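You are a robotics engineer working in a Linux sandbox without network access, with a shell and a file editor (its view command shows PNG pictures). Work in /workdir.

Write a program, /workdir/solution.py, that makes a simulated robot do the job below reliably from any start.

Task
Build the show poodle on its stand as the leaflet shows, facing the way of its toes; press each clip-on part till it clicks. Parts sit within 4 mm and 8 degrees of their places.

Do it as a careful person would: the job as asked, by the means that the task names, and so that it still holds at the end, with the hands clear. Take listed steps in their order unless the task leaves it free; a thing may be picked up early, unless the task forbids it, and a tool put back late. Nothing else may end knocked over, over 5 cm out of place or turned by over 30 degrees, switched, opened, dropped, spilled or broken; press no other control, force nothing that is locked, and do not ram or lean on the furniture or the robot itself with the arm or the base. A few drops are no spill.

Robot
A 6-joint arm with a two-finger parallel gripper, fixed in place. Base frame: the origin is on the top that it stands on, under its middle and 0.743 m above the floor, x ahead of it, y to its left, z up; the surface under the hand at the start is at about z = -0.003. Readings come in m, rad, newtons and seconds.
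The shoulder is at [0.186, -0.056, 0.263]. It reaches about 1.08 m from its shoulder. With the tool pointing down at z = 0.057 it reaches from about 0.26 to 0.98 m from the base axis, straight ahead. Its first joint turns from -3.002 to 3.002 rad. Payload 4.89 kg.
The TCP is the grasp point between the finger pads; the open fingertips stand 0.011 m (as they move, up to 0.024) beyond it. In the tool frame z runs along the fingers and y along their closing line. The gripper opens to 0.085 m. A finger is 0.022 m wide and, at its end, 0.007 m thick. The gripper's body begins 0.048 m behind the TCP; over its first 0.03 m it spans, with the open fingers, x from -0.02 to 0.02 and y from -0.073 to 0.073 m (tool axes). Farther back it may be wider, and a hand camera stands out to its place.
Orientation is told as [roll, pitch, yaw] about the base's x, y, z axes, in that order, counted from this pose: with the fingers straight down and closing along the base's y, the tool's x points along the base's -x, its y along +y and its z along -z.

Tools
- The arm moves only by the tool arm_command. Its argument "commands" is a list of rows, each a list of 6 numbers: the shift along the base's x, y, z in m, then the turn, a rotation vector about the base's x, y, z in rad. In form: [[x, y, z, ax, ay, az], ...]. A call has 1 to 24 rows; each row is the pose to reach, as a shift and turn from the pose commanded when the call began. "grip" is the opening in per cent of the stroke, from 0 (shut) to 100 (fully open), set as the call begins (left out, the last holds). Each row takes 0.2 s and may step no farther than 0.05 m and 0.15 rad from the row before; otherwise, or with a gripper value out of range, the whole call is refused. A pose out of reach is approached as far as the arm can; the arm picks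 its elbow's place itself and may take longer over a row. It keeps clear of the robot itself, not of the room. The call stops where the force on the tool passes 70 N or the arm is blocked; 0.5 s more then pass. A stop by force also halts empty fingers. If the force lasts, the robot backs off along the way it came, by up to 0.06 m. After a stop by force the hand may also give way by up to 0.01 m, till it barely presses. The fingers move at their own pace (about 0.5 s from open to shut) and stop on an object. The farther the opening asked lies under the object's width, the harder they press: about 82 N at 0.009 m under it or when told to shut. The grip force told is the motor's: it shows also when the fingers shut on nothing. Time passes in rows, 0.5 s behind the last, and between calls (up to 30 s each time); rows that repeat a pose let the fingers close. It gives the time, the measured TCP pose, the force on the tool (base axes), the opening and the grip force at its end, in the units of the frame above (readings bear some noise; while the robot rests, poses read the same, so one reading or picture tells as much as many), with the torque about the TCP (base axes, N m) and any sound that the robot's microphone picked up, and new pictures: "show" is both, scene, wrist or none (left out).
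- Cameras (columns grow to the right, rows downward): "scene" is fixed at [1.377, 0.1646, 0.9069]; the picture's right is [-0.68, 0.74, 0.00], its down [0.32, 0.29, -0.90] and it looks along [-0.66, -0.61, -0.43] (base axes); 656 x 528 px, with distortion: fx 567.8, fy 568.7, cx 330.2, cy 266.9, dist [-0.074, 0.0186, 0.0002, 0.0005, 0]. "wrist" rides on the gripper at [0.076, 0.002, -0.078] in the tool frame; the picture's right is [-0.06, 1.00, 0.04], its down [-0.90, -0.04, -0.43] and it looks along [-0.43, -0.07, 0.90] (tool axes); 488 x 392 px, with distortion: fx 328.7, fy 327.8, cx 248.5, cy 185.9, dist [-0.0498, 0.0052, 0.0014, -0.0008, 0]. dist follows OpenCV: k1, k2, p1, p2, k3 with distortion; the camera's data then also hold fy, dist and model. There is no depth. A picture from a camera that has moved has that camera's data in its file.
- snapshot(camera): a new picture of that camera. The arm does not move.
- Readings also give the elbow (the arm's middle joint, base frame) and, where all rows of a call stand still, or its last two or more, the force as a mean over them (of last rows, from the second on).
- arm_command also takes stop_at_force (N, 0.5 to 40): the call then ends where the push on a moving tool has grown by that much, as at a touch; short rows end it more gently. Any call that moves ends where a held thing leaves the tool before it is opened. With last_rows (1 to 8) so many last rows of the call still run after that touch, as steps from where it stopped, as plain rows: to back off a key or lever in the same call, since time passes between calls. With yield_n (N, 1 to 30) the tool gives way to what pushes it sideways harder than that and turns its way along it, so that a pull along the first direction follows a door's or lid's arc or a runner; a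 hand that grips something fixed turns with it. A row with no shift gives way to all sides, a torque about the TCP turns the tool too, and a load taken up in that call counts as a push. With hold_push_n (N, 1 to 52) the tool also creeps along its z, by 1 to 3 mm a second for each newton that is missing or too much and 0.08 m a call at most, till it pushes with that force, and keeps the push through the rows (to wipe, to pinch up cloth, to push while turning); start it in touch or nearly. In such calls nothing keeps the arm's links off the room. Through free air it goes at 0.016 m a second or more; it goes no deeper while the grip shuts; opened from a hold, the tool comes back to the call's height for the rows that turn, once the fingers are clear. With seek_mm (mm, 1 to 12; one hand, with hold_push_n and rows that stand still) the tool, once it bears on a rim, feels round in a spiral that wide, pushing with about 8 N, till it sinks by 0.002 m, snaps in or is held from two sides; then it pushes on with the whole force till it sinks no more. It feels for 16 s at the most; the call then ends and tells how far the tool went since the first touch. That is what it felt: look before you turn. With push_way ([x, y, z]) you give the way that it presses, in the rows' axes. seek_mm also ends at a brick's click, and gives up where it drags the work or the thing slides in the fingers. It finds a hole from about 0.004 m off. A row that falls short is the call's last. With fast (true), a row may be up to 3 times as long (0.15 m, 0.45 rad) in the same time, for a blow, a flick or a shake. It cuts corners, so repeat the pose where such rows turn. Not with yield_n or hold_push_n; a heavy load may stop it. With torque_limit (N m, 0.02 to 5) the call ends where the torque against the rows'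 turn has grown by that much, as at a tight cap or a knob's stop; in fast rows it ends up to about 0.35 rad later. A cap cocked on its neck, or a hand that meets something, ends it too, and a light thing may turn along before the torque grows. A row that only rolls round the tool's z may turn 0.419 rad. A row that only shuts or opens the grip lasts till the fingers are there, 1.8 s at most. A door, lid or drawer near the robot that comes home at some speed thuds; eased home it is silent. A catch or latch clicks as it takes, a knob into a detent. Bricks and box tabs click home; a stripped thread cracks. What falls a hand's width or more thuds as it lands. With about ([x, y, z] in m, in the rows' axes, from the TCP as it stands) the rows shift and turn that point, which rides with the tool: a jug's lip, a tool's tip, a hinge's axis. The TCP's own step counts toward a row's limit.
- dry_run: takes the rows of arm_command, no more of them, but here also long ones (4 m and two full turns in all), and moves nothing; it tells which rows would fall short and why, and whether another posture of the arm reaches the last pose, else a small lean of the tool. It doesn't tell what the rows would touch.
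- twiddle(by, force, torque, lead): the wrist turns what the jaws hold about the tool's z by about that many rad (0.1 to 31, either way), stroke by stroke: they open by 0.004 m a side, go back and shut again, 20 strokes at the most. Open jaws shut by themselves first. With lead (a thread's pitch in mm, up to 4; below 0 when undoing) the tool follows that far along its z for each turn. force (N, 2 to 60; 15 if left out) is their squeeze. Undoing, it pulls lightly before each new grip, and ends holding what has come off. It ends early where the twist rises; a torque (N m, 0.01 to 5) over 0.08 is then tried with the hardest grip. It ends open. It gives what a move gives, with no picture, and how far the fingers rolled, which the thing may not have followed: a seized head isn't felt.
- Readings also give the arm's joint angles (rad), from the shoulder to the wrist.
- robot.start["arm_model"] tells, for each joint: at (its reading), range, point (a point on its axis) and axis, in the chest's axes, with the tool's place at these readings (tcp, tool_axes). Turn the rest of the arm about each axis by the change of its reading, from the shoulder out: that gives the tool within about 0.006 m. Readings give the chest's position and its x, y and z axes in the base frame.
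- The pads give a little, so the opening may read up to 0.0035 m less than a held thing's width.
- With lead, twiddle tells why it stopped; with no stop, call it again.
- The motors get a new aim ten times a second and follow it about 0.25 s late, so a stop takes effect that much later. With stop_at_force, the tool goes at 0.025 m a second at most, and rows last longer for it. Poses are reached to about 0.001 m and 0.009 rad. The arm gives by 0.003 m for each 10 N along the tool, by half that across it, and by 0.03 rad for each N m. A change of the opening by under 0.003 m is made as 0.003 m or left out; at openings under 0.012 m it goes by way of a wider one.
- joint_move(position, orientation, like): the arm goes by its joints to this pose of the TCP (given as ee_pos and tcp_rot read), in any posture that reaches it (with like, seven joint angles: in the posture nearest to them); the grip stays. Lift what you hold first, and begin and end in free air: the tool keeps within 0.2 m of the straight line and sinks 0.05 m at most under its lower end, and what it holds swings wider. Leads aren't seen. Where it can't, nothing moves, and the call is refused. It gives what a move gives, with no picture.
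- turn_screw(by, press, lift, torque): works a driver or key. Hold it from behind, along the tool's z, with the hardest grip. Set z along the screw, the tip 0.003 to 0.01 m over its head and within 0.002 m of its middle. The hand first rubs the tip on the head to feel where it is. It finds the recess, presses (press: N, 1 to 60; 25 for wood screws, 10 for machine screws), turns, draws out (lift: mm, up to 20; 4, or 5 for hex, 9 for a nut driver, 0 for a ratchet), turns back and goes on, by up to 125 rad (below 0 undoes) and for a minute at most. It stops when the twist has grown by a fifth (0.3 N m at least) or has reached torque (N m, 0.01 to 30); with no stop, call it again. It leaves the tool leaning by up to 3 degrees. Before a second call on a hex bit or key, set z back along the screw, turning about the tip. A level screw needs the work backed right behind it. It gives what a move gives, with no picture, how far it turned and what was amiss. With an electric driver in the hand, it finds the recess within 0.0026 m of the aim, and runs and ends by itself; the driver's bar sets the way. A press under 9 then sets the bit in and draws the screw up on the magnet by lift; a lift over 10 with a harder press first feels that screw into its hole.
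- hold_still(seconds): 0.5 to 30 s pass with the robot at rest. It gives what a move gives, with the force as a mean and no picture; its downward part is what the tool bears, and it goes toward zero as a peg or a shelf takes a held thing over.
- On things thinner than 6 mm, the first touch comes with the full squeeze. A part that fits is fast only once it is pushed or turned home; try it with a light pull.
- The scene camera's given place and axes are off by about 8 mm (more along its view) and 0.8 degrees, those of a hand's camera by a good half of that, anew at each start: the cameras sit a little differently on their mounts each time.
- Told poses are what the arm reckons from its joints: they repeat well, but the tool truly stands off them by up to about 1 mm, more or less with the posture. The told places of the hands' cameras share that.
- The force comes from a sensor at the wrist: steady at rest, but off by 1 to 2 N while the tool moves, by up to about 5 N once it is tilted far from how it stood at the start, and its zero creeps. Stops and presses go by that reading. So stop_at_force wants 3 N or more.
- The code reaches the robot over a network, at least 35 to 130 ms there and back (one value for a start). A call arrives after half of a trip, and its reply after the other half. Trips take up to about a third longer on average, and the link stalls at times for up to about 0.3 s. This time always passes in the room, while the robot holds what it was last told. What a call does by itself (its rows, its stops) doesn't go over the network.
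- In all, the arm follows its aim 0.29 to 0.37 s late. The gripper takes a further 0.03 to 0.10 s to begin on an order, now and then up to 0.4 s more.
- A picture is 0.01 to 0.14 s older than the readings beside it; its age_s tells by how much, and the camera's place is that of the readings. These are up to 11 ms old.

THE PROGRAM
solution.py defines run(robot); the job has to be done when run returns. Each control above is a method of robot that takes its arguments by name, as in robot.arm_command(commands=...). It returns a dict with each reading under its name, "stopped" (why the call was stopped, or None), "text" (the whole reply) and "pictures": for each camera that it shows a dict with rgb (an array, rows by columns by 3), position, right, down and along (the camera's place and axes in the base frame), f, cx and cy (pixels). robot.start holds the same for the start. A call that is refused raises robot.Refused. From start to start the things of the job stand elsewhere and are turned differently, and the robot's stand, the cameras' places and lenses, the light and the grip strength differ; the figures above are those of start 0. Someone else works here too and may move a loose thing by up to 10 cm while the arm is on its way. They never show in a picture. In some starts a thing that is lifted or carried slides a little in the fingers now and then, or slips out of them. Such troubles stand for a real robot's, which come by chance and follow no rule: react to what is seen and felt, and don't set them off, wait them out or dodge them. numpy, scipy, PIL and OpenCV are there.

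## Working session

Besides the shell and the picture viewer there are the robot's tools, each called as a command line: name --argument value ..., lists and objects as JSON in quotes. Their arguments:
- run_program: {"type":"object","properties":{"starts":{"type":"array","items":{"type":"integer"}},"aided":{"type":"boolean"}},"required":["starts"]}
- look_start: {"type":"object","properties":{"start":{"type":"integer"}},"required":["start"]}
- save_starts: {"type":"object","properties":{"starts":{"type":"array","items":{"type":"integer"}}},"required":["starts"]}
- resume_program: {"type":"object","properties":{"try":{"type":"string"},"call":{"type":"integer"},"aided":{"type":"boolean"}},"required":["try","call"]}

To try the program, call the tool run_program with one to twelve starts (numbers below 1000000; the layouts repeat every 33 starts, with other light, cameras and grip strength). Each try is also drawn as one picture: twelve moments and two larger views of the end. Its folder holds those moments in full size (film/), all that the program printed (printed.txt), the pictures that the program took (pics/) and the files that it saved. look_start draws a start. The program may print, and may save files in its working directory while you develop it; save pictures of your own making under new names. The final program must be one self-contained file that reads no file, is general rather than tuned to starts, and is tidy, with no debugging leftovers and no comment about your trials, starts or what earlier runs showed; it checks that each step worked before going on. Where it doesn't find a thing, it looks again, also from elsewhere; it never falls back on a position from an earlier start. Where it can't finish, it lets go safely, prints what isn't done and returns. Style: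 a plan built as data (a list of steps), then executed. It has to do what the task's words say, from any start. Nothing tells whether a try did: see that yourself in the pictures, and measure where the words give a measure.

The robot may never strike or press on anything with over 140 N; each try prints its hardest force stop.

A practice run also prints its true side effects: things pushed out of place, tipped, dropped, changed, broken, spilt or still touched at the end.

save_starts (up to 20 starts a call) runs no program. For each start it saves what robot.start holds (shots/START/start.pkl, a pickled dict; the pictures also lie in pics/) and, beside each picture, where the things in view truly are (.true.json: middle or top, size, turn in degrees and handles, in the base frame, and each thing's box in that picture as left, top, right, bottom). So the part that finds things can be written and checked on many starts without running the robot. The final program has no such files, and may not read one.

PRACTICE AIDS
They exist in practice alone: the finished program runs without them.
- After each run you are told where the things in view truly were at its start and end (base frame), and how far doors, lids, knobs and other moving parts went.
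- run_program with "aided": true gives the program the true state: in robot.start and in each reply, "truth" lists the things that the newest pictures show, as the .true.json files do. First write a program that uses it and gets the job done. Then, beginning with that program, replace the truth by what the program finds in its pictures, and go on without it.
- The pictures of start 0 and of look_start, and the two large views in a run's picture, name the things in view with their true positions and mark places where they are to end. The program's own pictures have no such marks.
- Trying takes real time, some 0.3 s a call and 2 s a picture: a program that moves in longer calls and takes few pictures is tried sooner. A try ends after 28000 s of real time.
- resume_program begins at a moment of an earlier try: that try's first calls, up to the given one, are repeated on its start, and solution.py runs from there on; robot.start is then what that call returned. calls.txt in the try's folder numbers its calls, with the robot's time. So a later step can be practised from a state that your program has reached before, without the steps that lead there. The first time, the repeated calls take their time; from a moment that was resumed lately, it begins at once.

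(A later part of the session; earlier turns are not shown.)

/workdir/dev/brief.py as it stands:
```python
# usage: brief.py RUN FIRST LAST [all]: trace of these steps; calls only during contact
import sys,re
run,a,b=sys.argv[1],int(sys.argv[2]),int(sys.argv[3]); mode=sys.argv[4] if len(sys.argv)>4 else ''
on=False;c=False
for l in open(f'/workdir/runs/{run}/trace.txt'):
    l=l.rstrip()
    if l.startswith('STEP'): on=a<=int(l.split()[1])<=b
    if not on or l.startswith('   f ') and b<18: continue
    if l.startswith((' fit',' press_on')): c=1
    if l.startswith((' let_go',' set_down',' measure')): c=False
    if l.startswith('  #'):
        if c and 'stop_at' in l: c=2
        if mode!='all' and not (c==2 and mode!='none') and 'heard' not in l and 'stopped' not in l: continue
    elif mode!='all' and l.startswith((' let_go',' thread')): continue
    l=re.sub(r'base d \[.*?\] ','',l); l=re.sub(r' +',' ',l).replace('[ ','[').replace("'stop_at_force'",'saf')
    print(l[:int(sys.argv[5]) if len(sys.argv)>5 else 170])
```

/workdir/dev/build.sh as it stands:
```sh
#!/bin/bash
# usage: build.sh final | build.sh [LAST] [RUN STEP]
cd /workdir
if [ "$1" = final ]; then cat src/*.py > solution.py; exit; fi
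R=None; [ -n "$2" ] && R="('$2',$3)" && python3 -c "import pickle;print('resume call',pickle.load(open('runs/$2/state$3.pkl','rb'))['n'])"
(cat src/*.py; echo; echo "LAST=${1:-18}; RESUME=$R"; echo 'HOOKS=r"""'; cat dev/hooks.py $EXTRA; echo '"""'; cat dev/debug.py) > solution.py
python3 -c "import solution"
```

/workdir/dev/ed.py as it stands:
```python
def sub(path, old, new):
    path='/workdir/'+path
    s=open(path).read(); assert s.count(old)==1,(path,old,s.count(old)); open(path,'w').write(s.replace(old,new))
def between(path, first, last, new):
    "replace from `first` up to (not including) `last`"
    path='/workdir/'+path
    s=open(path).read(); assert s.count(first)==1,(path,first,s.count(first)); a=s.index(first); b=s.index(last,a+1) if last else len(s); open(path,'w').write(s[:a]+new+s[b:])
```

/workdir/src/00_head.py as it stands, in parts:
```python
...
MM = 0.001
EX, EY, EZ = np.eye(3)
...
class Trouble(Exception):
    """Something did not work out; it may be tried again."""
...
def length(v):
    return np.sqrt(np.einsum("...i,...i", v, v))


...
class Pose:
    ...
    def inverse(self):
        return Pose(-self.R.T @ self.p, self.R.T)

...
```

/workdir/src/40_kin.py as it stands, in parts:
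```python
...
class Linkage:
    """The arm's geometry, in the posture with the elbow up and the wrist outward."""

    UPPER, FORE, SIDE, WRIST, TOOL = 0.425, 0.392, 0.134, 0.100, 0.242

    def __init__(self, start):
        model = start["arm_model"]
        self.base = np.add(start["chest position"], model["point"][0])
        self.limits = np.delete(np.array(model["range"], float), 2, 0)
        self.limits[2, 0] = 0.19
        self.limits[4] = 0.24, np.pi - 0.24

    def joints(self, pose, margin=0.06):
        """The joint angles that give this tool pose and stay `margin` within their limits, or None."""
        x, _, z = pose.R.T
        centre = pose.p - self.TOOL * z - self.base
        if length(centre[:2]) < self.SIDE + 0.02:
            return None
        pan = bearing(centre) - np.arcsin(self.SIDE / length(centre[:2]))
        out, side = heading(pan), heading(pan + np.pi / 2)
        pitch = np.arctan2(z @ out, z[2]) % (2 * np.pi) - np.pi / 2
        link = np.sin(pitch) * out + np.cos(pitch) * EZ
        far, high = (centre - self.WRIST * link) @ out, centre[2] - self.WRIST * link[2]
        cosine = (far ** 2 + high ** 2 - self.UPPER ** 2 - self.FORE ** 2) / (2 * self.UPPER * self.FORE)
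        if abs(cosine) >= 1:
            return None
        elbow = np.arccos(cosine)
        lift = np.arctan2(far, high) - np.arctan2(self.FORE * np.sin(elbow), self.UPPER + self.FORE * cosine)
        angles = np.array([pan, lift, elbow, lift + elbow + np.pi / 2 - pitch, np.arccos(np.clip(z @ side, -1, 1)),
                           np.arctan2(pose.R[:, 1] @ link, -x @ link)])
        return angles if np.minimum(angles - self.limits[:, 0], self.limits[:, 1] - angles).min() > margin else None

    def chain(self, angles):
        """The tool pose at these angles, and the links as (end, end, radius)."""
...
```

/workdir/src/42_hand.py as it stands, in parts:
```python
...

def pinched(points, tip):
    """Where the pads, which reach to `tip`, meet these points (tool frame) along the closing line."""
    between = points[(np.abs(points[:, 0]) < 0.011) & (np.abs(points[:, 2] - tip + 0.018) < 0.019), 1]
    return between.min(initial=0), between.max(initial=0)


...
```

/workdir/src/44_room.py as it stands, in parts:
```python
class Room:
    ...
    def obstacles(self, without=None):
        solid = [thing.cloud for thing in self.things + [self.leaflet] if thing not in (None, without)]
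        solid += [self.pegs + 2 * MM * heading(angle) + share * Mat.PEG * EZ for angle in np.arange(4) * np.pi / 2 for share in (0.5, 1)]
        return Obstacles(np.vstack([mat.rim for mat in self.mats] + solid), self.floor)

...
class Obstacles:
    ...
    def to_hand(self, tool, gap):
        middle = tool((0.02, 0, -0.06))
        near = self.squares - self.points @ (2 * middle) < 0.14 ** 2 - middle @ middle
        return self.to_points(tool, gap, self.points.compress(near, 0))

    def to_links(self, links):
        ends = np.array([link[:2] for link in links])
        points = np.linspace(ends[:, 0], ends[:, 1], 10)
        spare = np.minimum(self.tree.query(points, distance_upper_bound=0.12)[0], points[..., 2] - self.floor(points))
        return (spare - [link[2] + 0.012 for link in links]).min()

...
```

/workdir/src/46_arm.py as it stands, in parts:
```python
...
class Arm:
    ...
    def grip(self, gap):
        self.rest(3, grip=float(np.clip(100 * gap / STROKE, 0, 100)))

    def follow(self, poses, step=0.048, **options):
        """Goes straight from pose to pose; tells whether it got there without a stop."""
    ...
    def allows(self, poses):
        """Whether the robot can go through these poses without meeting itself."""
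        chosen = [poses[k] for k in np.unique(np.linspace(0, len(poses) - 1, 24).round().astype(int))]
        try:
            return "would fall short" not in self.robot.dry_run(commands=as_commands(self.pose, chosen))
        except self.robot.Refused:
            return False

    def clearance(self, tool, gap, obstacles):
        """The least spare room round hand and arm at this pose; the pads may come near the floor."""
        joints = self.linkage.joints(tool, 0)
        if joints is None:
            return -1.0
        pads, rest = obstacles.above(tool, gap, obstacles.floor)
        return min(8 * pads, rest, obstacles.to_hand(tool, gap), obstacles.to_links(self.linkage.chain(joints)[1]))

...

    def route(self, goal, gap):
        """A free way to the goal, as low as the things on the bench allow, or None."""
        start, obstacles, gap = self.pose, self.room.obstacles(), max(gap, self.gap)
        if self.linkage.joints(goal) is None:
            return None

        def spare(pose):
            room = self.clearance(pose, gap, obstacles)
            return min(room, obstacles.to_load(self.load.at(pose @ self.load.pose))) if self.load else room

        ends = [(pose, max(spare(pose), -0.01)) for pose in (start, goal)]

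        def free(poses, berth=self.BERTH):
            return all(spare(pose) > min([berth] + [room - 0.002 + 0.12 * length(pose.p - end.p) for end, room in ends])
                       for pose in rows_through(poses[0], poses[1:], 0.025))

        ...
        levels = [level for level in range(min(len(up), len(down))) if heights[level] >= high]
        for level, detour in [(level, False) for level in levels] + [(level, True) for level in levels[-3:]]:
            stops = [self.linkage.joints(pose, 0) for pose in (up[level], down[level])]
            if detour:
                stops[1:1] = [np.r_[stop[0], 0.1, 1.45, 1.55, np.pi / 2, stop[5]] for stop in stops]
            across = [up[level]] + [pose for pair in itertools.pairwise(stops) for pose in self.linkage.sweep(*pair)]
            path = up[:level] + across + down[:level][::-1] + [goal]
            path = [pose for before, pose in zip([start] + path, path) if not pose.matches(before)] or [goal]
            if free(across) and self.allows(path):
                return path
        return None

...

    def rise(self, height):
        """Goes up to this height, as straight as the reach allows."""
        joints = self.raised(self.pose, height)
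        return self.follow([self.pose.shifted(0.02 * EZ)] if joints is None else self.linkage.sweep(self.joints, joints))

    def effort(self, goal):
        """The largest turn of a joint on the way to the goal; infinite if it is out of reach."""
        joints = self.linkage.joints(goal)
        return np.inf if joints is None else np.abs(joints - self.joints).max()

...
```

```bash
cd /workdir && cat > /tmp/e7.py <<'EOF'
exec(open('/workdir/dev/ed.py').read())
B='src/60_build.py'; S='src/50_survey.py'; R='src/44_room.py'; K='src/40_kin.py'; A='src/46_arm.py'; H='src/42_hand.py'
sub(K,'''        if abs(cosine) >= 1:''','''        if abs(cosine) >= 1 or np.hypot(far, max(high, 0)) < self.GIRTH + 0.3 * margin:''')
sub(K,'''0.134, 0.100, 0.242
''','''0.134, 0.100, 0.242
    GIRTH = 0.153  # the wrist stays this far from the shoulder and its column
''')
sub(H,'''def pinched(''','''def to_forearm(tool, links):
    """The spare room between the wide open hand and the arm's own forearm."""
    points = tool.inverse()(np.vstack([np.linspace(first, last, 20) for first, last, _ in links[2:4]]))
    return length(np.maximum(np.abs(points + 0.055 * EZ) - (0.02, 0.073, 0.04), 0)).min() - 0.056


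def pinched(''')
sub(A,'''        return min(8 * pads, rest, obstacles.to_hand(tool, gap), obstacles.to_links(self.linkage.chain(joints)[1]))''','''        links = self.linkage.chain(joints)[1]
        return min(8 * pads, rest, obstacles.to_hand(tool, gap), obstacles.to_links(links), 4 * to_forearm(tool, links))''')
sub(A,'''        start, obstacles, gap = self.pose, self.room.obstacles(), max(gap, self.gap)
        if self.linkage.joints(goal) is None:
            return None
''','''        start, obstacles = self.pose, self.room.obstacles()
''')
sub(A,'''    def route(self, goal, gap):
        """A free way to the goal, as low as the things on the bench allow, or None."""''','''    def routes(self, goal, gap):
        """Ways to the goal that keep clear of the things on the bench, the lowest first."""''')
between(A,'''            if free(across) and self.allows(path):''','''    def rise(''','''            if free(across):
                yield path

    def travel(self, goal, gap=None):
        """Goes to the goal through free air, to end with the fingers `gap` apart; False if there is no way."""
        gap = self.gap if gap is None else gap
        routes = self.routes(goal, min(gap, self.gap)) if self.effort(goal) < np.inf else ()
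        path = next(filter(self.allows, itertools.islice(routes, 0, 12, 3)), None)
        if path is None:
            return False
        if gap < self.gap - MM:
            self.grip(gap)
        if not self.follow(path, self.stride):
            self.stride = 0.015
            raise Trouble(f"the arm was stopped on its way ({self.reading['stopped']})")
        if gap > self.gap + MM and not self.load:
            self.grip(gap)
        return True

''')
EOF
python3 /tmp/e7.py; dev/build.sh; python3 dev/brief.py 021_start4 12 12 all 190 | grep -v "pic look\|grip.: 100" | head -50
```

```text
STEP 12 head call 718 t 1098 cpu 111
 measure head [558.3 -107.6 30.1] moved [-3.2 -5.8 0.2] tilt 0 err [1.3 -0.6 1.1] truetilt 0 like 0.96 views 2
 #726 t1113 15 [-35.9 -6.8 -42. ] {'grip': 73.3} -> [542.9 -98.9 86.1] F [0.1, 0.2, -0.6] gap 62.4/0
 #727 pic pick
 grasp w46.3 o62.3 m4.0 tilt0 slant0 0
 #728 t1117 14 [0.6 0.1 -49.3] {saf: 6} -> [543.5 -98.1 36.9] F [0.3, -0.2, -0.6] gap 62.4/0
 #729 t1118 3 [0. 0. 0.] {'grip': 41.5} -> [543.5 -98.1 37.2] F [0.0, -0.1, -0.1] gap 45.4/18
 gap 45.4/18 True
 #730 t1120 4 [0. 0. 16.] -> [543.5 -98.2 52.8] F [0.3, -0.2, -1.7] gap 45.4/18
 #731 t1121 3 [0. -0. 20.] -> [543.4 -98.2 73.5] F [0.2, -0.4, -1.6] gap 45.4/18
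 #732 pic check_load
 load d [-0.5 0.2 0.2] rot [0.2 0.8 -0.1] slant 1.0 agree 0.91 err [0.8 -1.2 1.1] truetilt 0
 fit
 #734 t1124 21 [-25.3 -147.7 210.8] -> [543.1 -113.8 284.2] F [0.5, 0.2, -1.3] gap 35.2/0 {'stopped': 'stopped in row 9: the held thing left the tool; the commanded pose is now the measured 
 TROUBLE the head slipped out of the fingers
 #735 t1125 3 [0. 0. 0.] {'grip': 76.7} -> [543.1 -113.9 284.1] F [0.3, 0.3, -1.2] gap 65.3/0
 #736 t1127 6 [-0.4 0.2 50. ] -> [542.5 -113.6 334.6] F [0.4, -0.2, -1.5] gap 65.3/0
 SEARCH head [558.8 -120.4 276.9] 1
 SEARCH head [498.4 -82.4 -4.9] 15
 #832 dry would fall short: row 4, 5, 6, 7, 8, 9, 10, 11, 12, 13, 14, 15, 16, 17, 18, 19, 20, 21, 22, 23, 24 (row 4: the arm would meet the
 #833 dry would fall short: row 4, 5, 6, 7, 8, 9, 10, 11, 12, 13, 14, 15, 16, 17, 18, 19, 20, 21, 22, 23, 24 (row 4: the arm would meet the
 #834 dry would fall short: row 22, 23, 24 (row 22: the arm would meet the robot's body; short by 0.005 m and 0.052 rad; no clear posture re
 #835 dry would fall short: row 22, 23, 24 (row 22: the arm would meet the robot's body; short by 0.005 m and 0.052 rad; no clear posture re
 #836 dry would fall short: row 22, 23, 24 (row 22: the arm would meet the robot's body; short by 0.011 m and 0.122 rad; no clear posture re
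 #837 dry would fall short: row 21, 22, 23, 24 (row 21: the arm would meet the robot's body; short by 0.005 m and 0.052 rad; no clear postur
 #838 dry would fall short: row 21, 22, 23, 24 (row 21: the arm would meet the robot's body; short by 0.013 m and 0.157 rad; no clear postur
 #839 dry would fall short: row 21, 22, 23, 24 (row 21: the arm would meet the robot's body; short by 0.014 m and 0.157 rad; no clear postur
 #840 dry would fall short: row 20, 21, 22, 23, 24 (row 20: the arm would meet the robot's body; short by 0.008 m and 0.087 rad; no clear po
 #841 dry would fall short: row 20, 21, 22, 23, 24 (row 20: the arm would meet the robot's body; short by 0.016 m and 0.192 rad; no clear po
 #842 dry would fall short: row 20, 21, 22, 23, 24 (row 20: the arm would meet the robot's body; short by 0.004 m and 0.0 rad; no clear post
 #843 dry would fall short: row 20, 21, 22, 23, 24 (row 20: the arm would meet the robot's body; short by 0.017 m and 0.017 rad; no clear po
 #844 dry would fall short: row 20, 21, 22, 23, 24 (row 20: the arm would meet the robot's body; short by 0.022 m and 0.017 rad; no clear po
 #845 dry would fall short: row 4, 5, 6, 7, 8, 9, 10, 11, 12, 13, 14, 15, 16, 17, 18, 19, 20, 21, 22, 23, 24 (row 4: the arm would meet the
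 #846 dry would fall short: row 23, 24 (row 23: the arm would meet the robot's body; short by 0.006 m and 0.052 rad; no clear posture reache
 #847 dry would fall short: row 23, 24 (row 23: the arm would meet the robot's body; short by 0.018 m and 0.175 rad; no clear posture reache
 #848 dry would fall short: row 22, 23, 24 (row 22: the arm would meet the robot's body; short by 0.011 m and 0.122 rad; no clear posture re
 #849 dry would fall short: row 21, 22, 23, 24 (row 21: the arm would meet the robot's body; short by 0.004 m and 0.035 rad; no clear postur
 #850 dry would fall short: row 21, 22, 23, 24 (row 21: the arm would meet the robot's body; short by 0.013 m and 0.14 rad; no clear posture
 #851 dry would fall short: row 21, 22, 23, 24 (row 21: the arm would meet the robot's body; short by 0.021 m and 0.227 rad; no clear postur
 #852 dry would fall short: row 20, 21, 22, 23, 24 (row 20: the arm would meet the robot's body; short by 0.004 m and 0.035 rad; no clear po
 #853 dry would fall short: row 20, 21, 22, 23, 24 (row 20: the arm would meet the robot's body; short by 0.011 m and 0.105 rad; no clear po
 #854 dry would fall short: row 20, 21, 22, 23, 24 (row 20: the arm would meet the robot's body; short by 0.009 m and 0.087 rad; no clear po
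 #855 dry would fall short: row 21, 22, 23, 24 (row 21: the arm would meet the robot's body; short by 0.015 m and 0.017 rad; no clear postur
 #856 dry would fall short: row 21, 22, 23, 24 (row 21: the arm would meet the robot's body; short by 0.026 m and 0.017 rad; no clear postur
 #857 dry would fall short: row 21, 22, 23, 24 (row 21: the arm would meet the robot's body; short by 0.04 m and 0.035 rad; no clear posture
 #858 dry would fall short: row 3, 4, 5, 6, 7, 8, 9, 10, 11, 12, 13, 14, 15, 16, 17, 18, 19, 20, 21, 22, 23, 24 (row 3: the arm would meet t
 #859 dry would fall short: row 5, 6, 7, 8, 9, 10, 11, 12, 13, 14, 15, 16, 17, 18, 19, 20, 21, 22, 23, 24 (row 5: the arm would meet the rob
 #923 t1368 10 [-54.9 103.2 221.9] -> [438.2 -690.7 439.9] F [0.6, -0.5, -1.2] gap 85.1/0
END call 923 t 1368 cpu 132
```

```bash
cd /workdir && for f in runs/021*/trace.txt runs/01[89]*/trace.txt; do awk -v f=$f '/^STEP/{s=$2" "$3} /^  #/{n=$1} /TROUBLE/{ k=substr(f,6,12)" "s" "substr($0,10,50); if (k!=last) print k, n; last=k}' $f; done | cut -c1-130
```

```text
021_start25/ 3 ankle the ankle cuff slipped out of the fingers #206
021_start25/ 4 hind the hind leg slipped out of the fingers #278
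021_start25/ 5 hind it lay too close to something #376
021_start25/ 14 ear it has moved #877
021_start25/ 14 ear the fingers did not get hold of it #983
021_start3/t 6 foreleg the foreleg slipped out of the fingers #393
021_start3/t 13 ear the ear slipped out of the fingers #837
021_start3/t 14 ear the arm was stopped on its way (stopped in row 3:  #985
021_start3/t 14 ear the arm was stopped on its way (stopped in row 4:  #987
021_start32/ 6 foreleg it has moved #372
021_start32/ 6 foreleg the fingers did not get hold of it #411
021_start32/ 6 foreleg it lay too close to something #428
021_start32/ 6 foreleg foreleg: it lay too close to something #746
021_start4/t 6 foreleg the foreleg slipped out of the fingers #397
021_start4/t 10 mane the fingers did not get hold of it #635
021_start4/t 12 head the head slipped out of the fingers #734
021_start6/t 6 foreleg it lay too close to something #356
021_start6/t 6 foreleg the fingers did not get hold of it #409
021_start6/t 7 foreleg it lay too close to something #664
021_start6/t 7 foreleg the fingers did not get hold of it #798
021_start6/t 7 foreleg it lay too close to something #815
021_start6/t 7 foreleg there is no way to take it #833
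021_start7/t 14 ear there is no place to put it down #1065
021_start8/t 5 hind it slid in the fingers #339
021_start9/t 3 ankle it slid in the fingers #208
018_start1/t 12 head the arm was stopped on its way (stopped in row 4:  #884
018_start2/t 12 head it would not go onto its pin #736
018_start2/t 12 head the arm was stopped on its way (stopped in row 21: #799
018_start4/t 6 foreleg there is no place to put it down #404
018_start4/t 6 foreleg foreleg: there is no place to put it down #404
018_start4/t 6 foreleg there is no place to put it down #404
018_start7/t 12 head it would not go onto its pin #849
018_start7/t 12 head the arm was stopped on its way (stopped in row 19: #851
018_start7/t 12 head the arm was stopped on its way (stopped in row 5:  #853
018_start7/t 12 head head: the arm was stopped on its way (stopped in r #871
018_start7/t 12 head the arm was stopped on its way (stopped in row 5:  #873
019_start1/t 16 tail the fingers did not get hold of it #1143
019_start1/t 16 tail there is no way to take it #1149
019_start1/t 16 tail tail: there is no way to take it #1191
019_start2/t  the stand was not found #100
019_start25/  the stand was not found #70
019_start28/ 7 foreleg the foreleg slipped out of the fingers #424
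019_start28/ 10 mane the fingers did not get hold of it #592
019_start29/ 3 ankle there is no way to take it #179
019_start29/ 7 foreleg the fingers did not get hold of it #501
019_start3/t 11 collar the collar slipped out of the fingers #674
019_start32/ 6 foreleg there is no place to put it down #372
019_start32/ 6 foreleg foreleg: there is no place to put it down #372
019_start32/ 6 foreleg there is no place to put it down #372
019_start4/t 4 hind the hind leg slipped out of the fingers #307
019_start4/t 13 ear the ear slipped out of the fingers #924
019_start4/t 13 ear the fingers did not get hold of it #964
019_start4/t 14 ear the fingers did not get hold of it #1062
019_start9/t  the stand was not found #38
```

```bash
cd /workdir && python3 dev/brief.py 021_start32 6 6 none 170 | grep -v "SEARCH\|TROUBLE it lay" | head -24;  python3 dev/brief.py 021_start6 6 7 none 170 | grep -v "SEARCH\|TROUBLE it lay\|^ load\|^ model\|^ home\|saf: [34]" | cut -c1-150 | head -70
```

```text
STEP 6 foreleg call 361 t 601 cpu 74
 measure foreleg [149.3 -858.8 10.7] moved [-0.4 -0.1 1.1] tilt 87 err [1.3 0.2 1.7] truetilt 88 like 0.98 views 2
 TROUBLE it has moved
 measure foreleg [149.3 -858.8 10.7] moved [0. 0. 0.] tilt 87 err [29.3 -84.8 1.7] truetilt 87 GONE
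 measure foreleg [120.1 -774. 10.4] moved [-0.1 -0.1 0.2] tilt 87 err [0.1 -0. 1.4] truetilt 87 like 0.99 views 2
 grasp w78.9 o85.0 m-16.9 tilt38 slant90 2
 gap 68.3/1 False
 TROUBLE the fingers did not get hold of it
 measure foreleg [118.3 -766.6 10.1] moved [-1.6 7.1 -0.4] tilt 87 err [0.3 -0.6 1.1] truetilt 87 like 0.99 views 2
 shove
 #427 t731 15 [45.8 -26.5 -0.1] {saf: 3} -> [88. -764.6 34.9] F [1.0, -1.8, -0.1] gap 0.0/46 {'stopped': 'row 9:force'}
 measure foreleg [123.3 -770. 10.3] moved [-0. 0.1 -0.1] tilt 87 err [1.3 0. 1.3] truetilt 87 like 0.99 views 2
 shove
 measure foreleg [134.8 -779.3 10.6] moved [-0.7 -0.1 0.6] tilt 87 err [0.8 -0.3 1.6] truetilt 87 like 0.99 views 2
 shove
 measure foreleg [136. -779.9 10.5] moved [-0.5 -0.2 0.1] tilt 87 err [-0. 0.1 1.5] truetilt 87 like 0.99 views 2
 shove
 #510 t915 6 [-14.7 -8.4 -0.1] {saf: 3} -> [145.1 -787.3 36.4] F [2.4, -2.1, 1.9] gap 0.0/72 {'stopped': 'row 5:force', 'hardest press of base, trunk or arm so far': '42 
 measure foreleg [134.4 -780.7 10.1] moved [-0.1 -0.1 -0. ] tilt 88 err [0.4 0.3 1.1] truetilt 88 like 0.98 views 2
 shove
 #535 t968 6 [-14.6 -8.7 -0.5] {saf: 3} -> [143.9 -778.2 34.5] F [0.8, -1.6, -1.1] gap 0.0/72 {'stopped': 'row 4:force', 'hardest press of base, trunk or arm so far': '47
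 measure foreleg [134. -780.5 10.1] moved [-0.2 0.2 -0.1] tilt 88 err [1. -0.5 1.1] truetilt 88 like 0.97 views 2
 shove
 #562 t1025 6 [-15.3 -8.4 -0.6] {saf: 3} -> [142.9 -779.3 35.1] F [1.1, -1.2, 0.1] gap 0.0/72 {'stopped': 'row 4:force', 'hardest press of base, trunk or arm so far': '47
STEP 6 foreleg call 339 t 540 cpu 73
 measure foreleg [449.2 -698.7 3.4] moved [-2.1 -2.5 -1.6] tilt 89 err [0.2 -0.7 1.4] truetilt 87 like 0.92 views 2
 GRASPS 4
 shove
 measure foreleg [451. -647.4 2.2] moved [-0.3 0.2 -0.2] tilt 87 err [-0. -0.4 0.2] truetilt 87 like 0.89 views 2
 GRASPS 2
 shove
 measure foreleg [477.4 -602.1 10.1] moved [-0.2 0.3 0. ] tilt 87 err [0.4 -0.1 1.1] truetilt 87 like 0.95 views 3
 grasp w21.1 o31.1 m-7.6 tilt30 slant67 1
 #405 t676 8 [-6.6 -10.9 -22.7] {saf: 6} -> [478.4 -574.5 32.7] F [-0.2, 0.1, 0.3] gap 31.6/0 {'stopped': 'row 8:force'}
 #406 t677 2 [-0.6 -0.8 -3.4] {saf: 6} -> [478.5 -574.4 32.7] F [-1.0, -0.3, 0.6] gap 31.6/0 {'stopped': 'row 2:force'}
 #407 t679 2 [-0.7 -0.9 -3.4] {saf: 6} -> [478.8 -574.4 32.7] F [-1.4, -0.3, 0.5] gap 31.6/0 {'stopped': 'row 2:force'}
 gap 31.6/0 False
 TROUBLE the fingers did not get hold of it
 measure foreleg [477.4 -603.5 10. ] moved [0. -1.5 -0. ] tilt 87 err [0.4 -0.5 1. ] truetilt 87 like 0.97 views 2
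 grasp w21.1 o27.1 m-10.1 tilt26 slant75 1
 #421 t704 9 [-8.9 -8.3 -25.8] {saf: 6} -> [480.6 -577.3 36.4] F [-0.9, -0.3, -0.9] gap 27.7/0 {'stopped': 'row 8:force'}
 #422 t706 4 [-2.5 -2.9 -8.6] {saf: 6} -> [479.5 -579.2 31.4] F [-1.2, -0.3, 0.3] gap 27.3/0 {'stopped': 'row 4:force'}
 #423 t707 2 [-1.4 -1. -3.6] {saf: 6} -> [479.5 -579.2 31.4] F [-0.4, -0.3, 0.6] gap 27.7/0 {'stopped': 'row 2:force'}
 gap 27.7/0 False
 TROUBLE the fingers did not get hold of it
 measure foreleg [477.3 -605.9 10.3] moved [-0.1 -2.4 0.1] tilt 88 err [0.3 0.1 1.3] truetilt 87 like 0.96 views 2
 grasp w71.6 o85.0 m-11.0 tilt20 slant90 2
 gap 71.4/38 True
 fit
 set_down
 measure foreleg [681.8 -379.2 2.6] moved [3. 2. 0.3] tilt 87 err [-0.2 -0.2 0.6] truetilt 87 like 0.98 views 2
 grasp w21.0 o37.0 m-1.3 tilt31 slant56 1
 gap 20.7/35 True
 fit
 set_down
 measure foreleg [679.4 -380.7 28.7] moved [0.2 0.6 1.3] tilt 0 err [0.4 -0.7 0.7] truetilt 0 like 0.99 views 2
 grasp w21.1 o37.1 m7.9 tilt0 slant1 0
 gap 20.3/34 True
 fit
 #503 t827 2 [-0.3 0.4 -2.7] -> [551.3 -440.8 114.1] F [-6.1, 4.0, 17.1] gap 20.3/35 {'heard': 'snap'}
 seated foreleg d [0.1 -0.3 -0. ] rot [-0.2 -0.1 -0.8] err [0.3 -0.9 0.6] truetilt 0
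STEP 7 foreleg call 513 t 838 cpu 103
 measure foreleg [451.1 -644.9 2.7] moved [-0.3 -0. 0.1] tilt 86 err [0.1 -0.9 0.7] truetilt 87 like 0.89 views 2
 GRASPS 7
 shove
 measure foreleg [453.3 -638.9 2.4] moved [1.4 -11.2 -0.2] tilt 87 err [0.3 0.1 0.4] truetilt 87 like 0.88 views 2
 GRASPS 3
 shove
 measure foreleg [453.8 -630.3 2.7] moved [-0.2 0.2 0.1] tilt 87 err [0.8 -0.3 0.7] truetilt 87 like 0.81 views 3
 GRASPS 5
 shove
 measure foreleg [452.4 -626.4 1.8] moved [-0.7 0.3 -0.2] tilt 87 err [0.4 -0.4 -0.2] truetilt 87 like 0.96 views 2
 GRASPS 1
 shove
 measure foreleg [455.2 -616.6 2.9] moved [-0.6 0.1 0.3] tilt 88 err [0.2 -0.6 0.9] truetilt 87 like 0.88 views 2
 shove
 measure foreleg [454.6 -615.7 4.8] moved [-0.7 0. -0.3] tilt 81 err [1.6 0.3 2.8] truetilt 87 like 0.61 views 3
 grasp w20.8 o26.8 m-10.3 tilt25 slant57 1
 #794 t1341 11 [-7.6 12.7 -33.1] {saf: 6} -> [463. -629.8 27. ] F [0.9, -0.4, 1.1] gap 27.3/0 {'stopped': 'row 11force'}
 #795 t1342 3 [-2.1 1.3 -5.1] {saf: 6} -> [463. -629.7 27. ] F [0.8, -0.3, 1.3] gap 27.3/0 {'stopped': 'row 3:force'}
 #796 t1344 3 [-2.1 1.2 -5.1] {saf: 6} -> [463. -629.7 27. ] F [0.6, 0.2, 1.2] gap 27.3/0 {'stopped': 'row 3:force'}
 gap 27.3/0 False
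 TROUBLE the fingers did not get hold of it
 measure foreleg [453.7 -616.4 2.6] moved [-0.6 -0.4 -1.6] tilt 87 err [0.7 -0.4 0.6] truetilt 87 like 0.89 views 2
 shove
 measure foreleg [666.3 -655.3 7.9] moved [-53.6 -22.8 5.6] tilt 95 err [215.3 -43.3 5.9] truetilt 87 like 0.76 views 3
 GRASPS 0
 shove
 TROUBLE there is no way to take it
 measure foreleg [666.3 -655.3 7.9] moved [0. 0. 0.] tilt 95 err [215.3 -43.3 5.9] truetilt 87 GONE
 measure foreleg [452. -612.3 2.2] moved [-0.1 0.2 0.1] tilt 86 err [1. -0.3 0.2] truetilt 87 like 0.81 views 2
 grasp w21.1 o27.1 m-16.1 tilt30 slant66 1
 gap 19.1/33 True
 fit
```

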